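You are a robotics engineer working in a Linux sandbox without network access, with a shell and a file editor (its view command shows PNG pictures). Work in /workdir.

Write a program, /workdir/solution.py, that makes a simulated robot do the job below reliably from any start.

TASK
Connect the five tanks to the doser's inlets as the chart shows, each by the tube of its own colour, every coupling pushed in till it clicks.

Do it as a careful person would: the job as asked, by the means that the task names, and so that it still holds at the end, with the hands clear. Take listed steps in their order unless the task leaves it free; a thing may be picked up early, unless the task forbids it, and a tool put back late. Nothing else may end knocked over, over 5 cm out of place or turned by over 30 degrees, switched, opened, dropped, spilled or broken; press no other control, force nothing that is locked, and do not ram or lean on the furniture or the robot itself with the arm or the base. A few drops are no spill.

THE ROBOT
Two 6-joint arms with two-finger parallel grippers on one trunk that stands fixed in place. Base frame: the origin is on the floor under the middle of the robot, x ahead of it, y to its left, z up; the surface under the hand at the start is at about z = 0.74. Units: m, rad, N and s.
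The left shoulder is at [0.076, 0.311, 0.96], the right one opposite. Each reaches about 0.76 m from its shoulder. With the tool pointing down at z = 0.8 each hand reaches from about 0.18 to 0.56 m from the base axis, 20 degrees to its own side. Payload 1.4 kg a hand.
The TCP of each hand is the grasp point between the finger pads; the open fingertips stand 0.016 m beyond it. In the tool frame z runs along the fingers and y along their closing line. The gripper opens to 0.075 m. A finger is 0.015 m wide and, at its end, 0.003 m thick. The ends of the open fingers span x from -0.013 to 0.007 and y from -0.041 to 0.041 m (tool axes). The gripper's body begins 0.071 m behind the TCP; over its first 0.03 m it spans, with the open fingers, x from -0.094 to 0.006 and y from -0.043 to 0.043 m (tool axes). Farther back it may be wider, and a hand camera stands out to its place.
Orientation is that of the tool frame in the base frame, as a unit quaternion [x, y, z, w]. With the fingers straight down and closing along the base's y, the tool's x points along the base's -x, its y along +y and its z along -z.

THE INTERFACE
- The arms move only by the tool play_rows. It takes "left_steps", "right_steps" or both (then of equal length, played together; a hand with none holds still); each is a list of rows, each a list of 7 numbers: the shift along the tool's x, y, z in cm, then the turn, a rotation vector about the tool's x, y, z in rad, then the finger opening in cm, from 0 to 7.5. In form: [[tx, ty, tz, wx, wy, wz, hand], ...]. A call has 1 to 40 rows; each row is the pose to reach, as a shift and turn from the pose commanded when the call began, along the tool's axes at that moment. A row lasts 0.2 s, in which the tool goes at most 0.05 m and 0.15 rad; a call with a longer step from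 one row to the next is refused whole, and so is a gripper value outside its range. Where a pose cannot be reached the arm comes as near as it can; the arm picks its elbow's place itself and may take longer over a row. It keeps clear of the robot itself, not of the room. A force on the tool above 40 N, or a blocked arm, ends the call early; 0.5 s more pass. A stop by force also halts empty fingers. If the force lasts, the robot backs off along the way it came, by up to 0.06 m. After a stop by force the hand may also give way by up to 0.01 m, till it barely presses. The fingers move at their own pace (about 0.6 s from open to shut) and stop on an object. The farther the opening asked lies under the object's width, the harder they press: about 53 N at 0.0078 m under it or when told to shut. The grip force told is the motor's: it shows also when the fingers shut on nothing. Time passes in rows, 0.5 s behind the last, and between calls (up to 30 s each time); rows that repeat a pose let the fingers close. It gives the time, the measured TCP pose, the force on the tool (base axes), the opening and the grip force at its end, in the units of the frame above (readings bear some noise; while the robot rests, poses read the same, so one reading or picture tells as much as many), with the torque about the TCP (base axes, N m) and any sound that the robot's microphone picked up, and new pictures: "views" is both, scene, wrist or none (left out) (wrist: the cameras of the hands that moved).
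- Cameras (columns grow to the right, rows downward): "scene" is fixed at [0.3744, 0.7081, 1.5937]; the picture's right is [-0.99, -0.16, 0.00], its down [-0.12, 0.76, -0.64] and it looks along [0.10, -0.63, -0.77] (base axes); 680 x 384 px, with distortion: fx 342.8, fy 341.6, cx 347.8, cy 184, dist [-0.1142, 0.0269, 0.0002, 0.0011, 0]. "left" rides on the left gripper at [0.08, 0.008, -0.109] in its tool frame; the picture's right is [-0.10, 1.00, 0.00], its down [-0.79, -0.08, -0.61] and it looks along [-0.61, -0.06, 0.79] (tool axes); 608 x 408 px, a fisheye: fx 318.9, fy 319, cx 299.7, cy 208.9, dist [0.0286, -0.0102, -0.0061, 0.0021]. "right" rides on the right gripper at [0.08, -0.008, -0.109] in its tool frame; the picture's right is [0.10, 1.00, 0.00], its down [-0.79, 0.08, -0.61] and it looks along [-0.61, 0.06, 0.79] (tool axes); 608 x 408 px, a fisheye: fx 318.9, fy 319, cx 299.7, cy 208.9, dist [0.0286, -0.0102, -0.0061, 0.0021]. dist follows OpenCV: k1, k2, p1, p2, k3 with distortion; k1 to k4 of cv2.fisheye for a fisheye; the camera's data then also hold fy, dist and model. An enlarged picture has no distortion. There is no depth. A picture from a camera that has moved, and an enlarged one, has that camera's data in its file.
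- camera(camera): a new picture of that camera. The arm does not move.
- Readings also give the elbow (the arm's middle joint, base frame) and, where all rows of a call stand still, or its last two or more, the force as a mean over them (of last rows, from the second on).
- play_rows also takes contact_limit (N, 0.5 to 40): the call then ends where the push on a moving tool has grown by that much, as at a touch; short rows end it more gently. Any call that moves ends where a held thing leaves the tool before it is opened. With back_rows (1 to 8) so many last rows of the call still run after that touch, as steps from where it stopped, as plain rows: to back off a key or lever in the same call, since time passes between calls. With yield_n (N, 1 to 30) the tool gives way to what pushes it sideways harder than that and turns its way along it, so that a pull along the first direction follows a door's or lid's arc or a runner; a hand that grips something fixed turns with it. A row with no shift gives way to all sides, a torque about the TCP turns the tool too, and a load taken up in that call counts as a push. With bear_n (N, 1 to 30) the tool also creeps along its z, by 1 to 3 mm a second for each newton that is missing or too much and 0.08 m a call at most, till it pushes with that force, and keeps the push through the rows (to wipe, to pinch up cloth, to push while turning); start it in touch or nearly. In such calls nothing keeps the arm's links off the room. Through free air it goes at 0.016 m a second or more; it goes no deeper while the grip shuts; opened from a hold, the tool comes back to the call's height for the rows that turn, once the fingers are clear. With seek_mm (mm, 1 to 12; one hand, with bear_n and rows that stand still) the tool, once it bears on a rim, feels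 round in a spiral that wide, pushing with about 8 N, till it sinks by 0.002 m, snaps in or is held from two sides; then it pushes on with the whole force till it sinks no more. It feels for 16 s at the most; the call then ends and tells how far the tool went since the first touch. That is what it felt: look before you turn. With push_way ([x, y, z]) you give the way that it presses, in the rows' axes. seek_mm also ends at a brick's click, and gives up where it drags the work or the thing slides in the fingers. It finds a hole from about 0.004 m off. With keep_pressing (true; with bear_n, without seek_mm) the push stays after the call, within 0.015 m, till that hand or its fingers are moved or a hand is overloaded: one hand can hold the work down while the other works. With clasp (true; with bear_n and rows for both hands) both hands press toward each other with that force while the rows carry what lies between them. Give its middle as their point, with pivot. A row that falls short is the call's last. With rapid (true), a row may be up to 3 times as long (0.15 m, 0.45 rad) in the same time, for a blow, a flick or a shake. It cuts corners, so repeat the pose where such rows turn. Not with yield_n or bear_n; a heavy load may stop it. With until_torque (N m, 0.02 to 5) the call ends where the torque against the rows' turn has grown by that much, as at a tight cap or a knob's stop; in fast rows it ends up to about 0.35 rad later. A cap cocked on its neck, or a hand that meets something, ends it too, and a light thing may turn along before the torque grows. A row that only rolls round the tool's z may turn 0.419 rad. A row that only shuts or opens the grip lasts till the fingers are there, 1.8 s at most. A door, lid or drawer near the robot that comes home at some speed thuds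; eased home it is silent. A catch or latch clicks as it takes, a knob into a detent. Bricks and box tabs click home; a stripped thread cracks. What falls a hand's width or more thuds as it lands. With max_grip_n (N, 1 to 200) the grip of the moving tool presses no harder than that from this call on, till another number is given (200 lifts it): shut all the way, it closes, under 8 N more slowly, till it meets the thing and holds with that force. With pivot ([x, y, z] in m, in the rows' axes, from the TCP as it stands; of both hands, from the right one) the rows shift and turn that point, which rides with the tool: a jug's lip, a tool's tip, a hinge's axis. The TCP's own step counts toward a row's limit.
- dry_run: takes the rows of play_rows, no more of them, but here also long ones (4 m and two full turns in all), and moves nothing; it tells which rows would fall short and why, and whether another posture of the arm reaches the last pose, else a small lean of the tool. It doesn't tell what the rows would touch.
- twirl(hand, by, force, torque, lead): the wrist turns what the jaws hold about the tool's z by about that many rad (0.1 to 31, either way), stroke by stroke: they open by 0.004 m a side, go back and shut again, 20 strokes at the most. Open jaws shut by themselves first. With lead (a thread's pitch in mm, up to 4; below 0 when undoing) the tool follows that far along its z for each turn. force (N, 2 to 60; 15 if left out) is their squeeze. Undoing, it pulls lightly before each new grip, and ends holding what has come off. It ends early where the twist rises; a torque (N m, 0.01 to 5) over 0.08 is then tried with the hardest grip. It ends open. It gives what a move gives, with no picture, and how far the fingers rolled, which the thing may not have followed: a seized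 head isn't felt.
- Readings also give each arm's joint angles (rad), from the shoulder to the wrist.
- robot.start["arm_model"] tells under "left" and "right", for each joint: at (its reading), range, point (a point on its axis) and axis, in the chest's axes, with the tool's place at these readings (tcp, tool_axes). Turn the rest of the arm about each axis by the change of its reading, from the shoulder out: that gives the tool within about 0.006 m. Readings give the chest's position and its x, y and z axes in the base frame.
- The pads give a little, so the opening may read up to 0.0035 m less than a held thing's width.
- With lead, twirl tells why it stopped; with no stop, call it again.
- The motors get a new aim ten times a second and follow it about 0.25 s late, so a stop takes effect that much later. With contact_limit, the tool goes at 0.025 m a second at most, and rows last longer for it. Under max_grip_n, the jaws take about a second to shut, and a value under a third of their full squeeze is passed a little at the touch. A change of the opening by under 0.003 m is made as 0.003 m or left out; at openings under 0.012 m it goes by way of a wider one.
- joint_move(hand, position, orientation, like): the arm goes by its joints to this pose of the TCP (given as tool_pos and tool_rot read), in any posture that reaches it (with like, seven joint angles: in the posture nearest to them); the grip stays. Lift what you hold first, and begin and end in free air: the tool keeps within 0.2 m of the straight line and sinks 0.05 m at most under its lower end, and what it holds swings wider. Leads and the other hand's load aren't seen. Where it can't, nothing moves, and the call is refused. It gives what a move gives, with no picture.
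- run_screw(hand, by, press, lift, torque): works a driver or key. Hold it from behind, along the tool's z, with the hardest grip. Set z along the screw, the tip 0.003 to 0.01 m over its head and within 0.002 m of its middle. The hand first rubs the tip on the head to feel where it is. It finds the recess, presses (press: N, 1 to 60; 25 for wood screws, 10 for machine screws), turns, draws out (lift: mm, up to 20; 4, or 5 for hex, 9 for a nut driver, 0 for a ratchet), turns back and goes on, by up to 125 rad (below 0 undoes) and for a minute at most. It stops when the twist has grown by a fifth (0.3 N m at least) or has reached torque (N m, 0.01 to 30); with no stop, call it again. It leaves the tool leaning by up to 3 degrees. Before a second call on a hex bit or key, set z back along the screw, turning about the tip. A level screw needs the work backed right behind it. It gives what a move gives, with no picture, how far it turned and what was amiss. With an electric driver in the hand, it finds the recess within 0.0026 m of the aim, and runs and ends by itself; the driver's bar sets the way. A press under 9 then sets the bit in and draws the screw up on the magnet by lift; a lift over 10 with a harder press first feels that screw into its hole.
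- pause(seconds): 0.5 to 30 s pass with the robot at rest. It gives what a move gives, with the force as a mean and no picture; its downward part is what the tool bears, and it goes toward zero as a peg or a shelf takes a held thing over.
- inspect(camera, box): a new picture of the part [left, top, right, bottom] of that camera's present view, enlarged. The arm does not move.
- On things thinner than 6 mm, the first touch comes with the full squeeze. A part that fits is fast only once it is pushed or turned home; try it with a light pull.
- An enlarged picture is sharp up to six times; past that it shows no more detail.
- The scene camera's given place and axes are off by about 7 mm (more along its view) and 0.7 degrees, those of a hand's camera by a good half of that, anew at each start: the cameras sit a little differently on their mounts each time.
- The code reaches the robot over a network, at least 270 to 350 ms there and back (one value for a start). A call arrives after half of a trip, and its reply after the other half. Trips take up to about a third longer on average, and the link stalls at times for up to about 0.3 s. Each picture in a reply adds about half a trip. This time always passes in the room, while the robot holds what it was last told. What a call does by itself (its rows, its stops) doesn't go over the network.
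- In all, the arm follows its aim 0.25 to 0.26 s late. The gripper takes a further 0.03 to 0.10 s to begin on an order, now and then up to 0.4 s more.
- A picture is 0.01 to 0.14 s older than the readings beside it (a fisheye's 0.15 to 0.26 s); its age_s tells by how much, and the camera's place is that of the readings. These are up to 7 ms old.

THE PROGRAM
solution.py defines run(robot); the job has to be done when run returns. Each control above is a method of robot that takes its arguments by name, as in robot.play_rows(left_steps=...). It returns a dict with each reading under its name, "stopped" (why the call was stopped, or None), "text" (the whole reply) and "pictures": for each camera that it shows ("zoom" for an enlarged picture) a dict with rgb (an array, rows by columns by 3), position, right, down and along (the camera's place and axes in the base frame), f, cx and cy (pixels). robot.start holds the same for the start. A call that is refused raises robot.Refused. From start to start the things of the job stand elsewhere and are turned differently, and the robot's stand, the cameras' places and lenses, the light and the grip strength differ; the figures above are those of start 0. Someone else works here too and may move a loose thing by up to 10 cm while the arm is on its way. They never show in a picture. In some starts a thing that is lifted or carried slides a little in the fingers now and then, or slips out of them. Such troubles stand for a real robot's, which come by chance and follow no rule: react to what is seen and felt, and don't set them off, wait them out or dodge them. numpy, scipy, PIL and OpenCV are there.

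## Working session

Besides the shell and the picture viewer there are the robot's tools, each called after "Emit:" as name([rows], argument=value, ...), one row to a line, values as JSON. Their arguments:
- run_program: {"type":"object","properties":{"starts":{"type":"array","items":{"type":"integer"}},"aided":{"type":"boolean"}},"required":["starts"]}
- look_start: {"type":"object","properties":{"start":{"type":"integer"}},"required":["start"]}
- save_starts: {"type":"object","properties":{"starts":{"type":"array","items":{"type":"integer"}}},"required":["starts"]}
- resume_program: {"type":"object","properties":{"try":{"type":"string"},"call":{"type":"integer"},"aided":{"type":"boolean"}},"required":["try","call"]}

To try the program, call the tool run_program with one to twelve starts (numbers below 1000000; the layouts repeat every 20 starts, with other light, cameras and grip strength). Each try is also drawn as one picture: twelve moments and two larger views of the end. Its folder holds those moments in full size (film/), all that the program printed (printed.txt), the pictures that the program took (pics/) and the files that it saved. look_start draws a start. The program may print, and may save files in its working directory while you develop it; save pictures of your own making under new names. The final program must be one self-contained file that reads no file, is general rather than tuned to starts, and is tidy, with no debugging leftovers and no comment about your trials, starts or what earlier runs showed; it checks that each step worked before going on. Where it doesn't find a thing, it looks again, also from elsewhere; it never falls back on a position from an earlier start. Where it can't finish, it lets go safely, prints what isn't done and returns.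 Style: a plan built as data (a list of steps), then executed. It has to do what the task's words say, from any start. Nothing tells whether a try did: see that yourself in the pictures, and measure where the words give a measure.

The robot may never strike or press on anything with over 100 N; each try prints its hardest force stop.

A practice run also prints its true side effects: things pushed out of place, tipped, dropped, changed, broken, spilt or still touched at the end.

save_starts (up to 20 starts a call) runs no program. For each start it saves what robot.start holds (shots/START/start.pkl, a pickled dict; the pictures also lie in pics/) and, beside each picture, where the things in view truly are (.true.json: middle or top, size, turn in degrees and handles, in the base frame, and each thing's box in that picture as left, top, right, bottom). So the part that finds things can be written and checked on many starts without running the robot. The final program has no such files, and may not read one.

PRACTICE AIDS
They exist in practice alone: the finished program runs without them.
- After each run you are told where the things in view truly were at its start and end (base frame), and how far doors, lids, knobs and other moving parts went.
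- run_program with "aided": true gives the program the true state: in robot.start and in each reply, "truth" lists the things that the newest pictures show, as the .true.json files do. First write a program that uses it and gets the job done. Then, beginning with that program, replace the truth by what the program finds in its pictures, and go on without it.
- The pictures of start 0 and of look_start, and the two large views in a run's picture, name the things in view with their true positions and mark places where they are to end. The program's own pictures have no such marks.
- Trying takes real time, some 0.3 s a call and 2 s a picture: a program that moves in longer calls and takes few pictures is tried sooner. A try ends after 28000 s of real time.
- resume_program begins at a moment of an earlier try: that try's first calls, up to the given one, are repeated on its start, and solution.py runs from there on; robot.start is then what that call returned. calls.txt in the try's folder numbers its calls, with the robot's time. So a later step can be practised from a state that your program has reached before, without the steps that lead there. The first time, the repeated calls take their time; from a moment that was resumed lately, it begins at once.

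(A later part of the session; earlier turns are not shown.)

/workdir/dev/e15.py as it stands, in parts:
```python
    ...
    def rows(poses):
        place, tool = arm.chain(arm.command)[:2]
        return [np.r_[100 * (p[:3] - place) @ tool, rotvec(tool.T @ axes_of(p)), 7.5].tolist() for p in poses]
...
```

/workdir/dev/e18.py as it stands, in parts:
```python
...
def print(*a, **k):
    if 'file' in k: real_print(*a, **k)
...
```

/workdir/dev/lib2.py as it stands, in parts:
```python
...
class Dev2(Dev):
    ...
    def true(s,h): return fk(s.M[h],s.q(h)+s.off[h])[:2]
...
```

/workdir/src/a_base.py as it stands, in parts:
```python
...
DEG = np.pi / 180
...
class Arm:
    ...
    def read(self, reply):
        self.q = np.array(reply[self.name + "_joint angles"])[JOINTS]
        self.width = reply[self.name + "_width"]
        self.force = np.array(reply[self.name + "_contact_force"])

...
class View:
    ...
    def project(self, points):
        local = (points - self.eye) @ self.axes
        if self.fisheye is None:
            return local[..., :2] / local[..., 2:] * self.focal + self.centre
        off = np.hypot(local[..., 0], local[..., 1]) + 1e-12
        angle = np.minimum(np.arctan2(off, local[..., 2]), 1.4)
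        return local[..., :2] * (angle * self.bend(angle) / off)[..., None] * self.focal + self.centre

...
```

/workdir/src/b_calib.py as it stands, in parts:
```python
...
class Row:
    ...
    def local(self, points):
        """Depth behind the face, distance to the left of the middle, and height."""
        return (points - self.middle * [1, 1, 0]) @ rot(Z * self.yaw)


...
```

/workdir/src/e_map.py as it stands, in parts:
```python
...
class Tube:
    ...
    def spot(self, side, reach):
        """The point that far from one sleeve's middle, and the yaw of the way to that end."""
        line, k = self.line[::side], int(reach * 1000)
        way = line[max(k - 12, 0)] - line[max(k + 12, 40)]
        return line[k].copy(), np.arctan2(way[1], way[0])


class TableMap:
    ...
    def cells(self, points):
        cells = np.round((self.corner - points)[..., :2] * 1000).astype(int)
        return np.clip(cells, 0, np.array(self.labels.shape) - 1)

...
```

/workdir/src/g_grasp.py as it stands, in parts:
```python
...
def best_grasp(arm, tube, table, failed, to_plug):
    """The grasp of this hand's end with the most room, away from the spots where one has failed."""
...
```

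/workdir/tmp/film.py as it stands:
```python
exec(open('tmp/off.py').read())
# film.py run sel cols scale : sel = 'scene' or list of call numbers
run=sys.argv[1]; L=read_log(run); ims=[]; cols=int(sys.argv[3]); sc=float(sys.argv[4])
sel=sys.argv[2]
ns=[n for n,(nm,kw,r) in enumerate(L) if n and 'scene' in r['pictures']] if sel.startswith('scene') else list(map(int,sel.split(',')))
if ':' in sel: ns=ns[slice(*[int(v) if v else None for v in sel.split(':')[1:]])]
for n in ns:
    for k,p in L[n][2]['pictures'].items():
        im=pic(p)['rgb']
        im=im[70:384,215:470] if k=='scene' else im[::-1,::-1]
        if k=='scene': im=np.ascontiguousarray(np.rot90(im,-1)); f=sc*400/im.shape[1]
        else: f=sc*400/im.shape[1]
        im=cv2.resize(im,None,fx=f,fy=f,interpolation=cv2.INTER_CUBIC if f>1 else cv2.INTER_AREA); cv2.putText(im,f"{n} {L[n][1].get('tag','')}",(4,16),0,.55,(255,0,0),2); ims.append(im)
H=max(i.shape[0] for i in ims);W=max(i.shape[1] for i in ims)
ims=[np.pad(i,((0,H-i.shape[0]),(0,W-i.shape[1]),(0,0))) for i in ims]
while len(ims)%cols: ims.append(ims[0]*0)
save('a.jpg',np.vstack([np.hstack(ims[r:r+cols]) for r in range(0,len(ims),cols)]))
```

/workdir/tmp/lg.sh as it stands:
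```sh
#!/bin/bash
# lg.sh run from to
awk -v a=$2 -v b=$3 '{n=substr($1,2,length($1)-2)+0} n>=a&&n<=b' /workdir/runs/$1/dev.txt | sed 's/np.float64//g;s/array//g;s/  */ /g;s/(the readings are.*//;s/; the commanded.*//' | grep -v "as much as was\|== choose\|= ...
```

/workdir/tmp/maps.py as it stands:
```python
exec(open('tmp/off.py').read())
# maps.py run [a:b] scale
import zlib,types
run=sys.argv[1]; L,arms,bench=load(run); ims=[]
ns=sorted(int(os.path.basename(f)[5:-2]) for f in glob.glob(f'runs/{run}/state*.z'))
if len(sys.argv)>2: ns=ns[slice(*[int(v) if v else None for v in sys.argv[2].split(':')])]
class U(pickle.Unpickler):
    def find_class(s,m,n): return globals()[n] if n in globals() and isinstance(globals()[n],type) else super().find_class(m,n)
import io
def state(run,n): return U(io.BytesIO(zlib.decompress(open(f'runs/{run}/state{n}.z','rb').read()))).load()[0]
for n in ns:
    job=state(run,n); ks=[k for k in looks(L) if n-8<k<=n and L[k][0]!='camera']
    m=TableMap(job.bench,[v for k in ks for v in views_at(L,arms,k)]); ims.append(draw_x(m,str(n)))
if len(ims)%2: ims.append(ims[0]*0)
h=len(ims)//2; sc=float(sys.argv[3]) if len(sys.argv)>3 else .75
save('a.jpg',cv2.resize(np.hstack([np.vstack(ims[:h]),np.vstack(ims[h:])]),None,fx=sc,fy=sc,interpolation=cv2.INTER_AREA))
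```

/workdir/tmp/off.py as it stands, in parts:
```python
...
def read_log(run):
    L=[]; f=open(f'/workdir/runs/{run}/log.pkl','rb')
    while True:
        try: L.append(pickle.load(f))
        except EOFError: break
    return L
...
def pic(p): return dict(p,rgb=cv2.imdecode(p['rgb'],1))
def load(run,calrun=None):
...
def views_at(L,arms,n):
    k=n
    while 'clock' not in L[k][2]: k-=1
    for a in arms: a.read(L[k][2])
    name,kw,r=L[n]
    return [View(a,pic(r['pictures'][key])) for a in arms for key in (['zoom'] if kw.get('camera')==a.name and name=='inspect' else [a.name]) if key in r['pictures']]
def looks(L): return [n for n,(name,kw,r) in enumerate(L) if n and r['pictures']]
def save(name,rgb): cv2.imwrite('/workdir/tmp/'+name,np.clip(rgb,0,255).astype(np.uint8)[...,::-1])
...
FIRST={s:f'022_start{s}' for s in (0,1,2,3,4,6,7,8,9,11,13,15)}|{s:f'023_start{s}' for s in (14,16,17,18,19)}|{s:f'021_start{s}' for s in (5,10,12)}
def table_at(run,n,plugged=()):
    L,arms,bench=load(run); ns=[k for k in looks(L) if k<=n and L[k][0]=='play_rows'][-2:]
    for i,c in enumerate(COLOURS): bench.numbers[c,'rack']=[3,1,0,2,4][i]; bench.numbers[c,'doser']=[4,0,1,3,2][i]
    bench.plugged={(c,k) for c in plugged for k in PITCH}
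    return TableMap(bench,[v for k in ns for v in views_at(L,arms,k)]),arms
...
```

View /workdir/tmp/a.jpg

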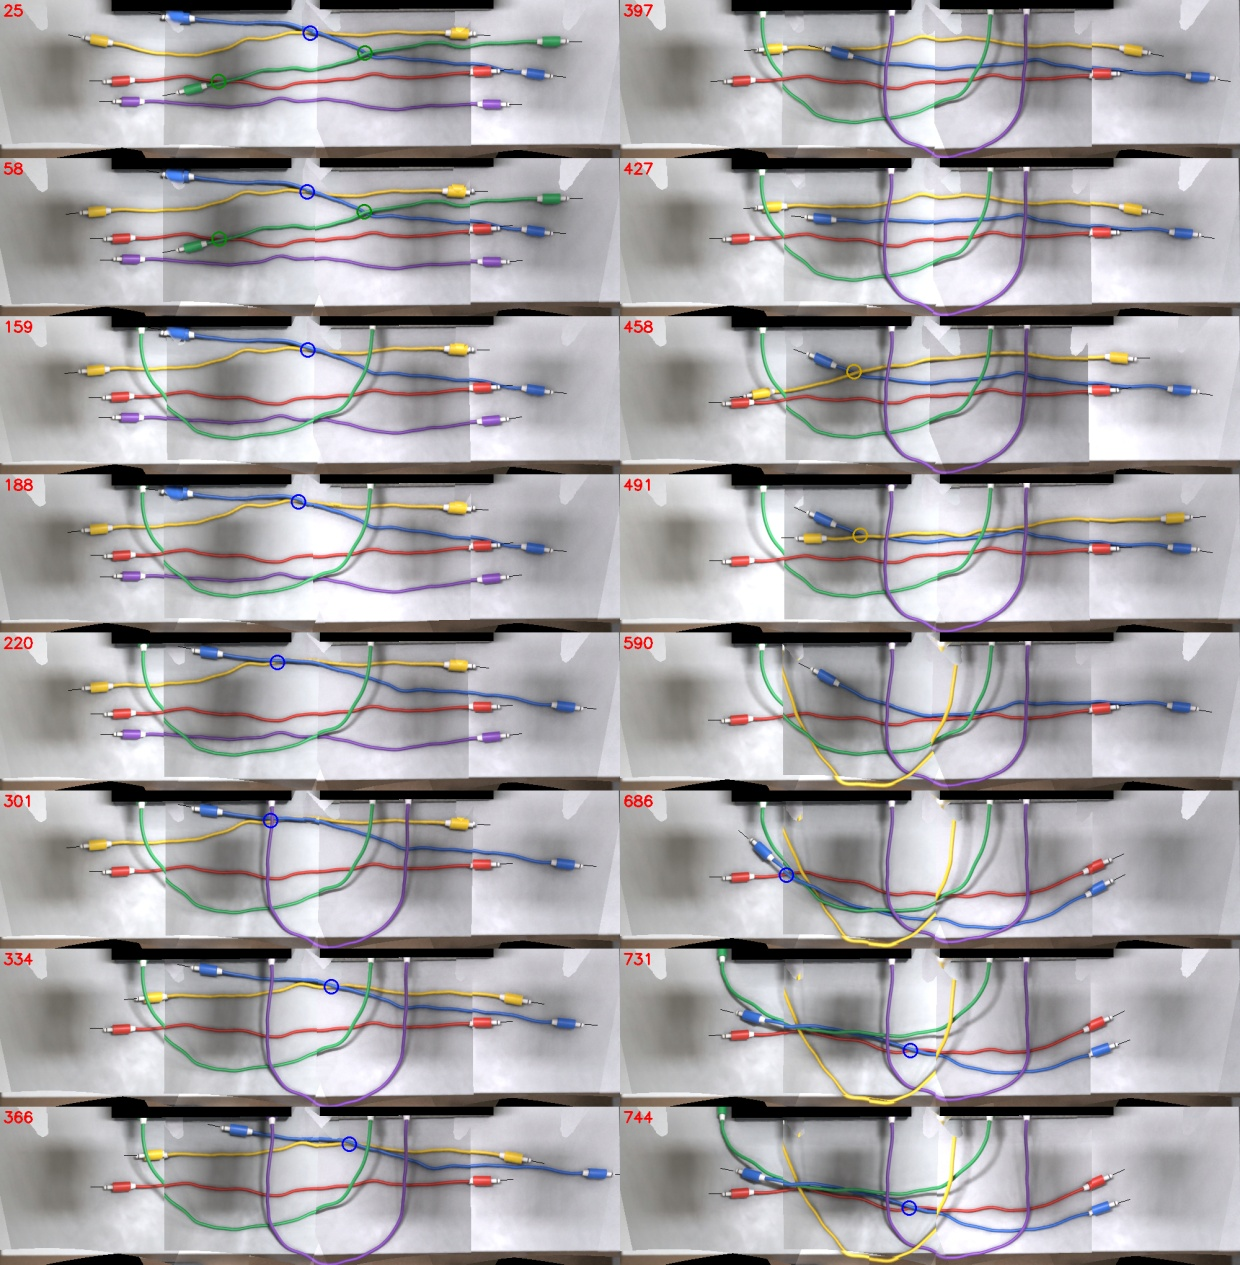

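```bash
cd /workdir && bash tmp/lg.sh 030_start44 635 664 190 | head -50; bash tmp/lg.sh 030_start44 913 945 190 | head -40; python - <<'E'
exec(open('tmp/off.py').read())
L=read_log('030_start44')
print([(n,L[n][0],list(L[n][2]['pictures'])) for n in list(range(604,668))+list(range(913,946))+[1085] if L[n][2]['pictures']])
E
```

```text
[635] == present
[639] sight_held [-2.4 -0.2 13.4] tilt 50.3 yaw -1.1 at [442.4 269.5 807.1] true ([448, 262, 809], 92.0, 97)
[640] sight_held [-4.3 0.3 11.8] tilt 44.5 yaw -0.4 at [ 445.4 -110.6 792.4] true ([448, -115, 792], -90.0, 94)
[641] == plug
[642] press 7 False 50 aim [500.1 271.1 778. ] at [501.6 271.9 797.9] [-8. 1.2 -0.6]
[643] press 7 False 50 aim [500.1 270.6 764.1] at [500.8 270.7 783.7] [-10.4 0.3 2.5]
[644] press 7 False 50 aim [500.1 270.9 760.1] at [500.4 270.8 780.4] [-9.9 -0.1 2.4]
[645] sight_hole [500.3 273.5 793.6] [-0. 2.4 3.6]
[645] sight_held [-3.8 0.1 11.6] tilt 40.2 yaw 0.1 at [474.8 271.4 782.8] true ([480, 263, 780], 92.0, 101)
[646] press 7 False 44 aim [502.3 273.5 774. ] at [503. 274.1 791.3] [-4.8 -0.6 -3.6]
[647] press 24 False 44 aim [513.3 273.6 774. ] at [506.9 273.8 788.3] [-9.4 -0.1 11.4]
[648] !! ['stopped in row 10 (left hand): the arm was blocked
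[648] press 26 False 49 aim [513.3 273.6 774. ] at [506.1 273. 790.3] [-0.2 -1.6 0.2]
[649] !! ['stopped in row 8 (left hand): the force on the tool passed its limit at 43 N 
[649] press 26 False 44 aim [513.3 273.6 774. ] at [506.9 273.4 790.4] [ 1. -1.1 -0.9]
[650] !! ['stopped in row 3 (left hand): the force on the tool passed its limit at 48 N 
[650] press 28 False 53 aim [513.3 273.6 774. ] at [505.3 273.2 791.7] [ 1. -1.5 1.3]
[651] !! ['stopped in row 3 (left hand): the force on the tool passed its limit at 42 N 
[651] press 32 False 46 aim [513.3 273.6 774. ] at [506.5 273.9 788.8] [ 2.7 -0.5 0.1]
[652] press 7 False 44 aim [502.3 273.1 775.6] at [508.3 274.3 789.3] [-22.7 0.7 16.4]
[653] !! ['stopped in row 8 (left hand): the force on the tool passed its limit at 42 N 
[653] press 24 False 44 aim [513.3 273.2 775.6] at [506.7 273.5 788. ] [ 3.2 -1.9 -4.3]
[654] !! ['stopped in row 6 (left hand): the force on the tool passed its limit at 40 N 
[654] press 26 False 49 aim [513.3 273.2 775.6] at [506.1 273.6 788.6] [ 3.8 -0.6 -1.2]
[655] !! ['stopped in row 8 (left hand): the force on the tool passed its limit at 40 N 
[655] press 26 False 44 aim [513.3 273.2 775.6] at [505.7 273.2 787. ] [ 0.5 -2.4 0.4]
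[656] !! ['stopped in row 4 (left hand): the force on the tool passed its limit at 45 N 
[656] press 28 False 53 aim [513.3 273.2 775.6] at [505.5 273.7 789.4] [ 2.9 -0.2 2.4]
[657] !! ['stopped in row 7 (left hand): the force on the tool passed its limit at 40 N 
[657] press 32 False 46 aim [513.3 273.2 775.6] at [506. 274.1 786.8] [ 5.7 -1.4 -4.1]
[658] press 7 False 44 aim [502.3 272.7 778.6] at [507.9 274. 788. ] [-14.8 0.8 9.2]
[659] press 24 False 44 aim [513.3 272.7 778.6] at [506.8 273.9 785.3] [-15.3 -0.4 14.4]
[660] !! ['stopped in row 8 (left hand): the force on the tool passed its limit at 40 N 
[660] press 26 False 49 aim [513.3 272.7 778.6] at [506.2 274. 787.5] [-1.3 -1.2 3.9]
[661] !! ['stopped in row 10 (left hand): the arm was blocked
[661] press 26 False 44 aim [513.3 272.7 778.6] at [506.4 273.6 787. ] [ 3.4 -1. -4.1]
[662] !! ['stopped in row 4 (left hand): the force on the tool passed its limit at 43 N 
[662] press 28 False 53 aim [513.3 272.7 778.6] at [505.4 273.8 788.6] [ 4.7 -0.4 -0.2]
[663] !! ['stopped in row 8 (left hand): the force on the tool passed its limit at 40 N 
[663] press 32 False 46 aim [513.3 272.7 778.6] at [506.2 274.2 787.6] [ 0.2 -1.7 -0.1]
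[663] END the blue coupling did not click into the rack
[664] == lay
[913] == present
[917] sight_held [-3.2 0.1 13.4] tilt 46.6 yaw 0.1 at [444.9 267.2 795.6] true ([451, 261, 794], 90.0, 90)
[918] sight_held [-3.6 0.3 12.5] tilt 46.4 yaw -0.2 at [ 447.6 -111.3 791.9] true ([448, -116, 791], -90.0, 92)
[919] == plug
[920] press 7 False 47 aim [500.4 271.1 778. ] at [500.8 268.9 783.1] [-6.8 -0.5 0. ]
[921] press 7 False 47 aim [500.3 272.7 774.5] at [500.5 271.1 777.9] [-10.2 0.3 1.2]
[922] sight_hole [500.4 274.7 791.4] [-0. 3.6 1.4]
[922] sight_held [-3.2 0.1 13.3] tilt 46.6 yaw 0.1 at [475.4 270.9 778. ] true ([480, 261, 777], 90.0, 90)
[923] press 7 False 47 aim [502.4 276.3 787.9] at [503.2 274.4 791.4] [-5.8 -0.3 -2. ]
[924] !! ['heard: snap']
[924] press 24 True 47 aim [513.4 276.4 787.9] at [513.4 273.7 790.4] [-0.5 -0.3 1.4]
[925] press 20 False 46 aim [513.4 276.4 787.9] at [512.6 273.5 789.6] [-3.9 -0.7 3.4]
[928] == plug
[929] press 7 False 46 aim [ 506.5 -109.9 777.8] at [ 506.3 -109.3 777.9] [-10.4 -1.1 0.6]
[930] sight_hole [ 506.3 -110.7 791.2] [ 0. -0.8 1.4]
[930] sight_held [-2.8 0.6 14.4] tilt 54.1 yaw 0.9 at [ 482.2 -109.1 775.6] true ([480, -114, 776], -90.0, 91)
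[931] press 7 False 54 aim [ 508.3 -111.2 791.1] at [ 507. -110.4 790. ] [-9.7 -0.3 1.1]
[932] press 7 False 54 aim [ 508.3 -111.4 791.9] at [ 506.9 -112.8 791.2] [-10.7 -0.8 0.2]
[933] press 7 False 54 aim [ 508.3 -109.9 791.9] at [ 506.8 -112. 790.8] [-11.7 -1.5 3. ]
[934] press 7 False 54 aim [ 508.3 -109. 794.6] at [ 507.2 -109.4 793.8] [-8.4 0.3 0.9]
[935] press 7 False 54 aim [ 508.3 -109.9 789.5] at [ 507. -109.1 788.9] [-6.9 -0.2 0.4]
[936] press 7 False 54 aim [ 508.3 -108.5 791.9] at [ 507.3 -108.1 791.9] [-10.7 -0.5 2.8]
[937] press 7 False 54 aim [ 508.4 -113.6 791.3] at [ 507.2 -114.3 790.7] [-11.5 0.2 2. ]
[938] press 7 False 54 aim [ 508.3 -110.3 796.7] at [ 506.7 -109.8 795. ] [-9.9 0. 1.5]
[939] press 7 False 54 aim [ 508.3 -111. 787.5] at [ 508.7 -110.9 787.4] [-6.9 0.4 -1.9]
[940] press 24 False 54 aim [ 519.3 -110.9 787.5] at [ 512.3 -109.6 783.7] [-8. -2.2 5.9]
[941] press 26 False 59 aim [ 519.3 -110.9 787.5] at [ 512.5 -109.7 783.8] [-10.3 -1.7 9.9]
[942] press 26 False 51 aim [ 519.3 -110.9 787.5] at [ 512.4 -109.5 784. ] [-4.3 0.8 2.4]
[943] press 28 False 61 aim [ 519.3 -110.9 787.5] at [ 512.6 -109.5 785. ] [-6.8 0.7 6.2]
[944] press 32 False 56 aim [ 519.3 -110.9 787.5] at [ 512.2 -109.8 784.1] [-10. -1. 8.2]
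[944] END the blue coupling did not click into the doser
[945] == lay
[(608, 'camera', ['scene']), (612, 'camera', ['scene']), (623, 'inspect', ['zoom']), (626, 'inspect', ['zoom']), (635, 'camera', ['scene']), (639, 'inspect', ['zoom']), (640, 'inspect', ['zoom']), (641, 'camera', ['scene']), (645, 'inspect', ['zoom']), (664, 'camera', ['scene']), (913, 'camera', ['scene']), (917, 'inspect', ['zoom']), (918, 'inspect', ['zoom']), (919, 'camera', ['scene']), (922, 'inspect', ['zoom']), (928, 'camera', ['scene']), (930, 'inspect', ['zoom']), (945, 'camera', ['scene']), (1085, 'inspect', ['zoom'])]
```

```bash
cd /workdir && python tmp/film.py 030_start44 608,612,635,641,639,645,918,930,1085 3 1.05
```

```text
(no output)
```

View /workdir/tmp/a.jpg

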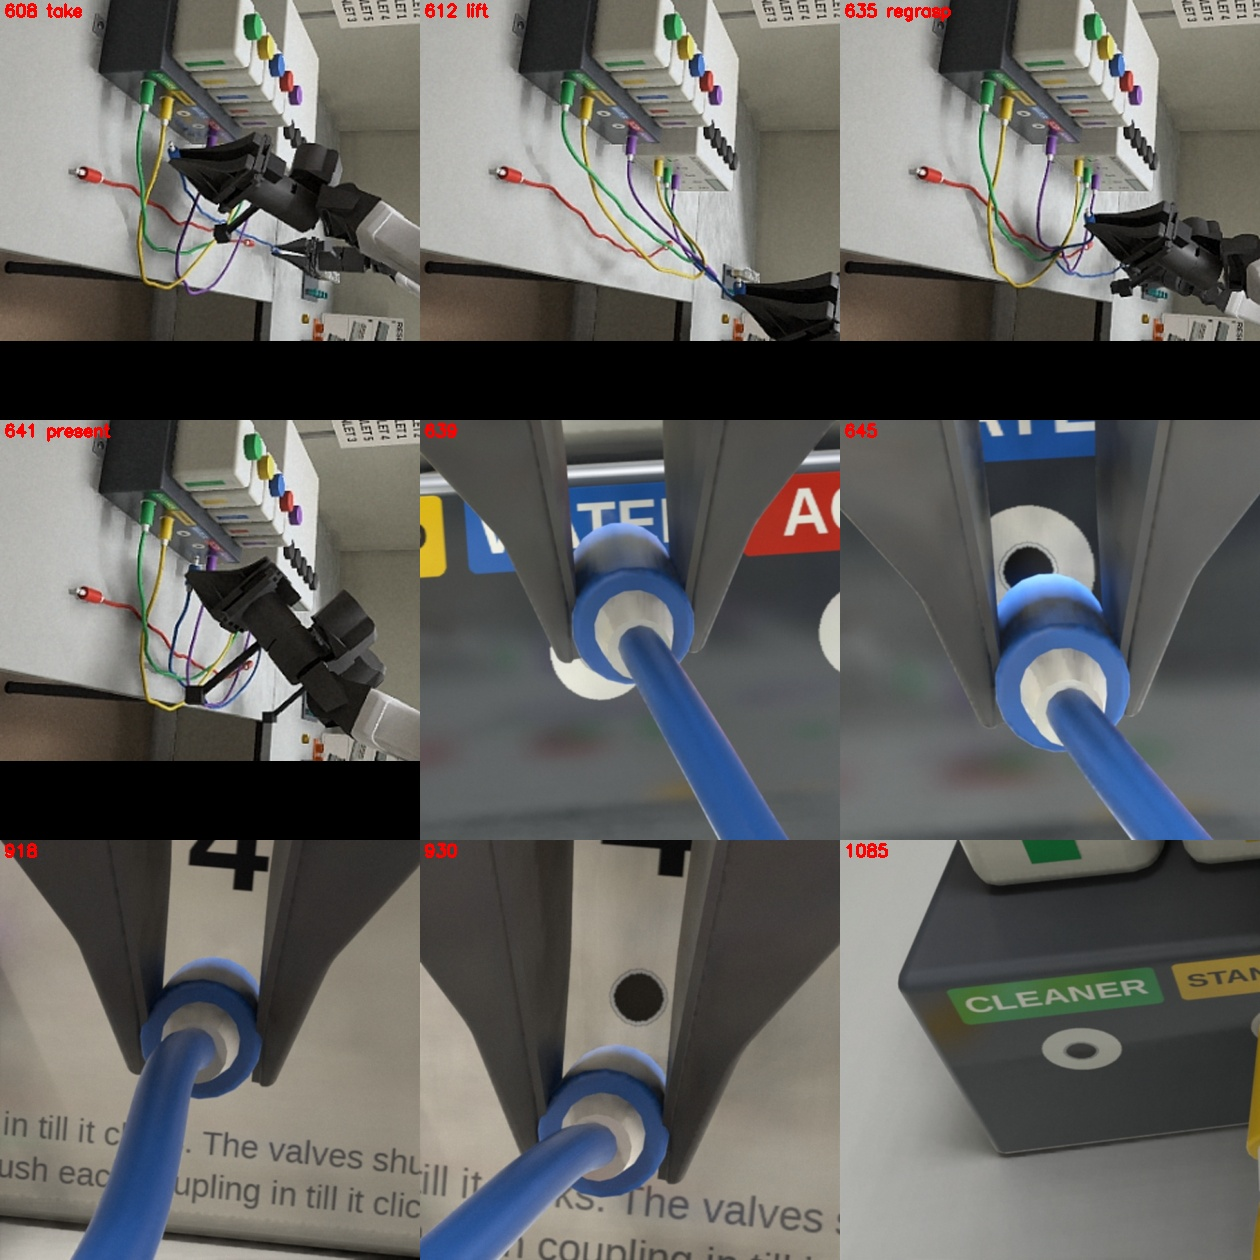

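```bash
cd /workdir && cat tmp/off.py tmp/w10.py; ls shots; python - <<'E'
import json,glob,numpy as np
for s in range(20):
    ts={}
    for f in glob.glob(f'shots/{s}/pics/*.true.json')+glob.glob(f'shots/{s}/*.true.json'):
        d=json.load(open(f))
        for t in (d if isinstance(d,list) else d.get('things',d)):
            ts[(t['name'],tuple(t.get('centre',())))]=t
    if s==0: print(list(ts)[:40])
E
```

```text
import pickle,sys,time,glob,os
for f in sorted(glob.glob('/workdir/src/*.py')): exec(compile(open(f).read(),f,'exec'))
np.set_printoptions(precision=1,suppress=True,linewidth=220)
def read_log(run):
    L=[]; f=open(f'/workdir/runs/{run}/log.pkl','rb')
    while True:
        try: L.append(pickle.load(f))
        except EOFError: break
    return L
def clean(h):
    parts=cv2.connectedComponents(h.astype(np.uint8))[1]; return (np.isin(parts,parts[-1])&(parts>0)).astype(np.float32)
def pic(p): return dict(p,rgb=cv2.imdecode(p['rgb'],1))
def load(run,calrun=None):
    L=read_log(run); st=dict(read_log(calrun)[0][2] if calrun else L[0][2]); st['pictures']={k:pic(p) for k,p in st['pictures'].items()}
    arms=[Arm(h,st) for h in('left','right')]; bench=None
    c=f'/workdir/runs/{calrun or run}/cal.pkl'
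    if os.path.exists(c):
        C=pickle.load(open(c,'rb'))
        for a,e,b,h in zip(arms,C[0],C[2],C[3]): a.error,a.balance,a.hidden=e,b,clean(h)
        rows={k:Row(k,v[:3]) for k,v in C[1].items()}
        for k in rows: rows[k].values=C[1][k]
        bench=Bench(rows)
    return L,arms,bench
def views_at(L,arms,n):
    k=n
    while 'clock' not in L[k][2]: k-=1
    for a in arms: a.read(L[k][2])
    name,kw,r=L[n]
    return [View(a,pic(r['pictures'][key])) for a in arms for key in (['zoom'] if kw.get('camera')==a.name and name=='inspect' else [a.name]) if key in r['pictures']]
def looks(L): return [n for n,(name,kw,r) in enumerate(L) if n and r['pictures']]
def save(name,rgb): cv2.imwrite('/workdir/tmp/'+name,np.clip(rgb,0,255).astype(np.uint8)[...,::-1])
def draw_map(m):
    im=np.clip(m.rgb*1.1,0,255).astype(np.uint8).copy()
    for i,t in enumerate(m.tubes.values()):
        for c in m.cells(t.line)[::6]: im[c[0],c[1]]=0
        for sd in t.loose:
            p,y=t.spot(sd,0); cv2.line(im,*m.cells(np.array([p,p+0.04*heading(y)]))[:,::-1].tolist(),(0,0,0),1)
        cv2.putText(im,f'{t.colour[0]}{t.covered}:{len(t.line)}',(10+i*90,20),0,.6,(255,255,0),1)
    return im
FIRST={s:f'022_start{s}' for s in (0,1,2,3,4,6,7,8,9,11,13,15)}|{s:f'023_start{s}' for s in (14,16,17,18,19)}|{s:f'021_start{s}' for s in (5,10,12)}
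def table_at(run,n,plugged=()):
    L,arms,bench=load(run); ns=[k for k in looks(L) if k<=n and L[k][0]=='play_rows'][-2:]
    for i,c in enumerate(COLOURS): bench.numbers[c,'rack']=[3,1,0,2,4][i]; bench.numbers[c,'doser']=[4,0,1,3,2][i]
    bench.plugged={(c,k) for c in plugged for k in PITCH}
    return TableMap(bench,[v for k in ns for v in views_at(L,arms,k)]),arms
BGR=dict(red=(255,0,0),yellow=(200,160,0),green=(0,140,0),blue=(0,0,255),purple=(170,0,200))
def draw_x(m,tag=''):
    im=np.clip(m.rgb*1.15,0,255).astype(np.uint8).copy()
    for t in m.tubes.values():
        for sd in t.loose:
            p,y=t.spot(sd,0); cv2.line(im,*m.cells(np.array([p+0.03*heading(y),p+0.05*heading(y)]))[:,::-1].tolist(),(0,0,0),1)
    for c,_,p in m.covers: cv2.circle(im,m.cells(p)[::-1].tolist(),11,BGR[c],2)
    cv2.putText(im,tag,(75,90),0,.8,(255,0,0),2)
    return im[65:,70:1070]
exec(open('tmp/off.py').read())
from multiprocessing import Pool
def one(s):
    m,arms=table_at(FIRST[s],21); b=m.bench; im=draw_x(m,str(s)); t0=time.time()
    j=Job.__new__(Job); j.arms,j.bench,j.table,j.failed,j.shifted=arms,b,m,[],[]
    st=j.choose(); im=np.ascontiguousarray(im)
    o,cost=best_order(b,{c:t.line for c,t in m.tubes.items()},[c[:2] for c in m.covers],[])
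    for a,g in st[0][1].items():
        cv2.drawMarker(im,(m.cells(g.point)[::-1]-[70,65]).tolist(),(255,255,255),0,18,2)
        if st[1][0]=='shift': cv2.arrowedLine(im,*(m.cells(np.array([m.tubes[g.colour].spot(a.side,0)[0],st[1][2]]))[:,::-1]-[70,65]).tolist(),(255,255,0),2)
    return im,f"{s} {''.join(k[0] for k in o)} {cost:.1f} {st[1][0]} "+' '.join(f'{g.colour[0]}{a.name[0].upper()} r{g.reach*100:.0f} c{g.cost:.1f}' for a,g in st[0][1].items())+f' {time.time()-t0:.0f}s'
R=Pool(2).map(one,range(20)); ims=[r[0] for r in R]
for r in R: print(r[1])
save('a.jpg',cv2.resize(np.hstack([np.vstack(ims[:10]),np.vstack(ims[10:])]),None,fx=.65,fy=.65,interpolation=cv2.INTER_AREA))
0
1
10
11
12
13
14
15
16
17
18
19
2
3
4
5
6
7
8
9
[('green tube', (0.478, -0.095, 0.743)), ('green coupling', (0.483, 0.198, 0.747)), ('green coupling', (0.471, -0.388, 0.747)), ('yellow tube', (0.446, 0.011, 0.744)), ('yellow coupling', (0.467, 0.302, 0.747)), ('yellow coupling', (0.407, -0.279, 0.747)), ('blue tube', (0.382, -0.088, 0.743)), ('blue coupling', (0.33, 0.195, 0.747)), ('blue coupling', (0.388, -0.38, 0.747)), ('red tube', (0.438, -0.001, 0.743)), ('red coupling', (0.409, 0.287, 0.747)), ('red coupling', (0.454, -0.287, 0.747)), ('purple tube', (0.382, 0.16, 0.744)), ('purple coupling', (0.421, 0.45, 0.747)), ('purple coupling', (0.348, -0.13, 0.747))]
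```

```bash
cd /workdir && python tmp/maps.py 030_start41 0:10 0.62; bash tmp/lg.sh 030_start41 0 420 150 | grep  "plan_\|END\|== lay\|resting\|grip"; bash tmp/lg.sh 030_start43 0 120 150 | grep  "plan_\|END\|== lay\|resting\|grip" | head -12
```

```text
[25] plan_shift 118.0 [('green', 60)] ['yellow [365 363] yaw 75 reach 8 t0 l-10 o16 c2.7'] [409.2 450.3] 86
[37] grip [('l', 0.0034, ([362.7, 364.7, 758.4]), 0)]
[58] plan_shift 110.0 [('green', 60)] ['green [419 95] yaw 68 reach 29 F t0 l10 o12 c18.0'] [327.1 421.7] 96
[71] grip [('l', 0.0034, ([418.4, 97.6, 762.5]), 0)]
[91] plan_shift 72.2 [] ['purple [427 31] yaw -76 reach 0 F t0 l-20 o30 c2.6'] [371.5 24.9] -94
[104] grip [('r', 0.0133, ([427.2, 27.5, 760.6]), 0)]
[125] plan_shift 30.3 [('green', 13)] ['green [354 153] yaw 98 reach 27 F t0 l0 o12 c12.2'] [311.2 422. ] 96
[137] grip [('l', 0.0034, ([352.6, 158.3, 759.4]), 0)]
[158] plan_shift 15.3 [] ['red [428 528] yaw 78 reach 0 t0 l-20 o33 c1.0'] [402.3 546.3] 92
[170] grip [('l', 0.0136, ([425.9, 528.1, 761.9]), 0)]
[191] plan_shift 9.5 [] ['blue [276 439] yaw 90 reach 0 t0 l-0 o33 c0.0'] [278.8 473.6] 88
[202] grip [('l', 0.0139, ([265.9, 433. , 757.7]), 0)]
[222] plan_shift 8.3 []
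[222] plan_connection ['green [349 221] yaw 70 reach 20 F t0 l0 o13 c4.9', 'green [ 337 -166] yaw -90 reach 0 t0 l0 o33 c0.0'] gr yr yr gy yp yp gp
[238] grip [('l', 0.0034, ([343.6, 225.2, 756.9]), 0), ('r', 0.0139, ([ 344. , -169.3, 756.4]), 0)]
[246] resting_place green [334 520] yaw 90 reach 0 t47 l0 o34 c0.0
[257] END the green coupling is not seen where it was
[258] == lay
[276] plan_shift 14.9 [('yellow', 11)] ['yellow [391 372] yaw 103 reach 8 t0 l-10 o12 c10.8'] [332.8 451.6] 102
[288] grip [('l', 0.0, ([391.2, 373.4, 763.8]), 0)]
[294] END the left hand missed its tube
[304] plan_shift 10.2 [('yellow', 6)] ['yellow [385 332] yaw 98 reach 12 t0 l-10 o12 c6.1'] [324.7 452.2] 102
[315] grip [('l', 0.0037, ([378.3, 328.9, 758.2]), 0)]
[335] plan_shift 0.0 []
[335] plan_connection ['yellow [319 448] yaw 109 reach 0 t47 l0 o33 c-0.2', 'yellow [ 404 -122] yaw -83 reach 0 t0 l10 o33 c0.5'] yp
[351] grip [('l', 0.0133, ([314.6, 440.7, 757.7]), 47), ('r', 0.0136, ([ 404.4, -122.2, 757.7]), 0)]
[359] resting_place yellow [ 334 -339] yaw -78 reach 0 t47 l0 o34 c0.0
[378] grip [('r', 0.0136, ([ 331.5, -334.7, 756.4]), 47)]
[417] plan_shift 0.0 []
[417] plan_connection ['purple [372 601] yaw 94 reach 0 t47 l0 o33 c-1.0', 'purple [366 16] yaw -91 reach 0 F t0 l-0 o33 c0.4'] 
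[25] plan_shift 117.0 [('yellow', 12), ('yellow', 60)] ['yellow [475 329] yaw 96 reach 0 t0 l-20 o22 c11.7'] [402.8 348.9] 110
[37] grip [('l', 0.0135, ([470.2, 332.1, 757.5]), 0)]
[58] plan_shift 46.8 [('yellow', 60)] ['yellow [476 52] yaw -79 reach 28 F t0 l-10 o12 c19.2'] [ 460.4 -247.4] -88
[70] grip [('r', 0.0036, ([479.7, 55.9, 756.6]), 0)]
[73] END the right hand cannot reach [0.5 0.1 0.9]
[74] == lay
[75] END the right hand cannot reach [0.4 0. 0.9]
[76] == lay
[76] END the right hand cannot reach [0.4 0. 0.9]
[77] == lay
[77] END the right hand cannot reach [0.4 0. 0.9]
[78] == lay
```

View /workdir/tmp/a.jpg

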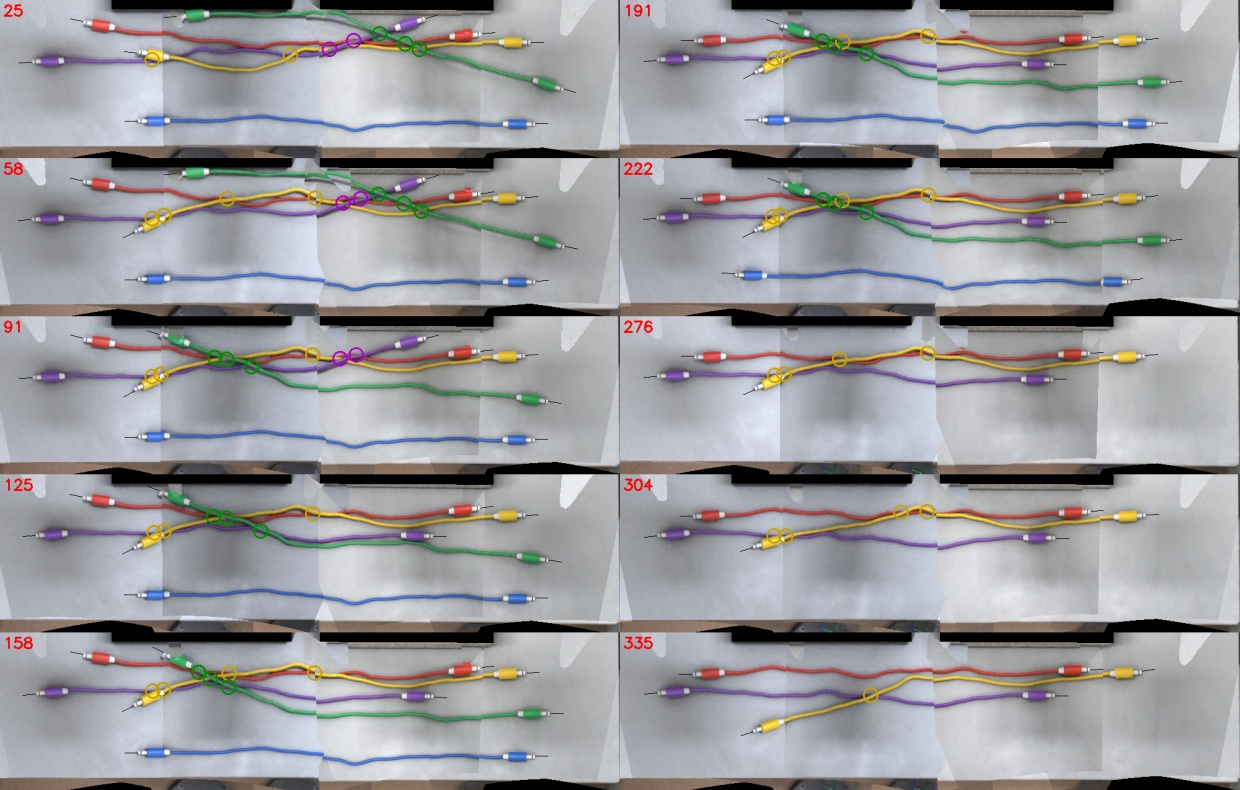

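```bash
cd /workdir && python - <<'E'
import json,glob,numpy as np
for s in range(20):
    ts={}
    for f in glob.glob(f'shots/{s}/pics/*.true.json')+glob.glob(f'shots/{s}/*.true.json'):
        d=json.load(open(f))
        for t in (d if isinstance(d,list) else d.get('things',d)):
            ts[(t['name'],tuple(t.get('centre',())))]=t
    if s==0: print([k for k in ts if 'coupling' not in k[0] and 'tube' not in k[0]])
E
cat > tmp/cr.py <<'E'
exec(open('tmp/off.py').read())
from multiprocessing import Pool
def one(s):
    m,arms=table_at(FIRST[s],21); b=m.bench; out=[]; ims=[]
    for t in m.tubes.values():
        for a in arms:
            p,y=t.spot(a.side,0); row=min(b.rows.values(),key=lambda r:abs(r.local(p)[1]))
            l=row.local(p)
            if -l[0]<0.04 and abs(l[1])<0.2:
                g=best_grasp(a,t,m,[],False)
                out.append(f"{s} {t.colour[0]}{a.name[0].upper()} back {-l[0]*1000:.0f} y {p[1]*1000:.0f} (row {l[1]*1000:.0f}) yaw {a.side*y/DEG:.0f} | backs "+' '.join(f'{-row.local(t.spot(a.side,r)[0])[0]*1000:.0f}' for r in (.03,.06,.1,.15))+(f' | r{g.reach*100:.0f} l{g.lean/DEG:.0f} c{g.cost:.1f}' if g else ' | none'))
                c=m.cells(p); im=np.clip(m.rgb*1.2,0,255)[65:155,c[1]-90:c[1]+90].astype(np.uint8).copy(); im=cv2.resize(im,None,fx=1.4,fy=1.4); cv2.putText(im,f'{s}{t.colour[0]}',(4,14),0,.5,(255,255,0),1); ims.append(im)
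    return out,ims
R=Pool(2).map(one,range(20)); ims=[i for r in R for i in r[1]]
for r in R:
    for l in r[0]: print(l)
while len(ims)%5: ims.append(ims[0]*0)
save('a.jpg',np.vstack([np.hstack(ims[k:k+5]) for k in range(0,len(ims),5)]))
E
python tmp/cr.py
```

```text
[]
0 yL back 38 y 300 (row 84) yaw 89 | backs 40 42 47 49 | r0 l-20 c1.0
0 gL back 24 y 195 (row -21) yaw 86 | backs 26 28 25 29 | r0 l-20 c2.5
1 rL back 27 y 528 (row 163) yaw 77 | backs 33 39 38 48 | r0 l-20 c1.0
1 gL back 9 y 377 (row 12) yaw 93 | backs 7 7 8 8 | none
1 pR back 24 y 32 (row -2) yaw 73 | backs 33 43 55 73 | r0 l-20 c2.8
2 rL back 23 y 423 (row 101) yaw 87 | backs 26 26 23 31 | r0 l-20 c2.9
2 rR back 31 y -161 (row -152) yaw 89 | backs 32 33 34 29 | r0 l20 c1.0
3 rR back 37 y -126 (row -11) yaw 96 | backs 32 31 29 18 | r0 l-20 c15.2
3 yL back 28 y 331 (row 114) yaw 96 | backs 22 23 22 22 | r0 l-20 c10.3
3 yR back 24 y -250 (row -135) yaw 91 | backs 23 25 24 28 | r0 l20 c2.7
4 bL back 11 y 303 (row 34) yaw 82 | backs 15 19 23 22 | r23 l10 c6.1
5 yR back 40 y -143 (row -123) yaw 89 | backs 40 44 46 54 | r0 l10 c0.9
6 rR back -4 y -269 (row -195) yaw 81 | backs 1 7 17 26 | r0 l10 c0.5
6 yL back 29 y 434 (row 176) yaw 89 | backs 29 32 35 34 | r0 l-0 c0.0
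6 yR back 37 y -146 (row -72) yaw 92 | backs 38 37 36 36 | r13 l-10 c5.0
6 gL back 11 y 252 (row -6) yaw 76 | backs 19 25 32 44 | r14 l10 c4.0
7 yL back 11 y 329 (row 111) yaw 87 | backs 12 16 20 24 | none
7 yR back 26 y -254 (row -140) yaw 90 | backs 26 27 29 35 | r0 l20 c2.3
7 gL back 31 y 256 (row 38) yaw 73 | backs 40 47 53 63 | r6 l10 c7.5
8 yL back 19 y 135 (row -29) yaw 78 | backs 25 34 47 58 | r8 l10 c3.1
9 rR back 13 y -31 (row -19) yaw 80 | backs 18 24 31 34 | r11 l-10 c5.6
10 yL back 33 y 317 (row 4) yaw 90 | backs 33 35 39 42 | r0 l-20 c1.0
14 yL back 36 y 347 (row 134) yaw 94 | backs 34 34 35 34 | r0 l-20 c3.3
14 yR back 21 y -234 (row -117) yaw 88 | backs 22 26 27 36 | r13 l-10 c11.4
14 gL back 20 y 200 (row -13) yaw 74 | backs 30 36 43 56 | r11 l10 c3.6
16 yL back 22 y 337 (row 14) yaw 96 | backs 18 19 21 23 | none
17 yR back 33 y -257 (row -191) yaw 87 | backs 35 38 40 50 | r0 l0 c0.0
18 rR back 16 y -139 (row -126) yaw 72 | backs 26 34 43 56 | r9 l-10 c3.7
18 yL back 35 y 387 (row 70) yaw 94 | backs 35 35 38 40 | r0 l-20 c1.0
18 yR back 28 y -194 (row -181) yaw 89 | backs 29 31 35 41 | r0 l0 c0.0
19 rR back 20 y -97 (row -79) yaw 87 | backs 22 24 27 23 | none
19 yL back 35 y 359 (row 45) yaw 82 | backs 40 45 52 54 | r0 l20 c1.4
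```

View /workdir/tmp/a.jpg

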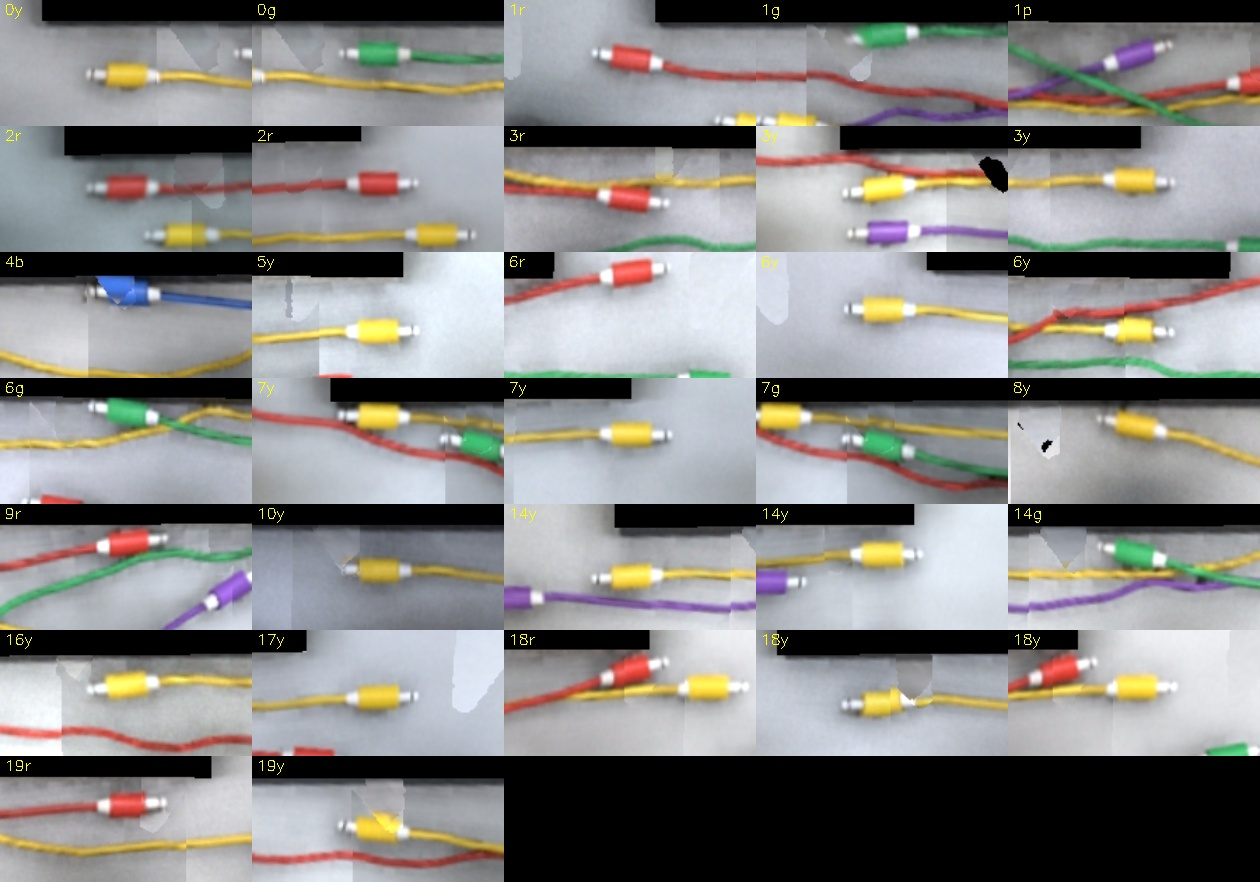

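```bash
cd /workdir && cat > tmp/fing.py <<'E'
exec(open('tmp/off.py').read())
L,arms,bench=load('030_start44')
ims=[]
for n in (3,28,645):
    ks=[k for k in looks(L) if k>=n and L[k][0]!='camera']
    v=views_at(L,arms,ks[0])[0]; im=np.clip(v.rgb*1.5,0,255).astype(np.uint8).copy(); print(ks[0],v.width,im.shape)
    sc=600/im.shape[1]; im=cv2.resize(im,None,fx=sc,fy=sc,interpolation=cv2.INTER_CUBIC)
    for z in np.arange(0.016,-0.072,-0.01):
        for t in (0,0.003,0.01,0.02):
            for s in (-1,1):
                p=v.project(v.tcp+v.tool@np.array([0.007,s*(v.width/2+t),z]))*sc
                cv2.circle(im,p.astype(int).tolist(),2,(255,255,0) if t else (255,0,0),-1)
    ims.append(np.pad(im[::-1,::-1],((0,600-im.shape[0]),(0,0),(0,0))))
L2=read_log('030_start44')
for n in (41,):
    im=pic(L2[n][2]['pictures']['scene'])['rgb'][130:380,280:530]; ims.append(cv2.resize(np.clip(im*1.6,0,255).astype(np.uint8),(600,600),interpolation=cv2.INTER_CUBIC))
save('a.jpg',np.vstack([np.hstack(ims[:2]),np.hstack(ims[2:])]))
E
python tmp/fing.py
```

```text
5 0.075 (408, 608, 3)
28 0.0325 (608, 608, 3)
645 0.0133 (608, 608, 3)
```

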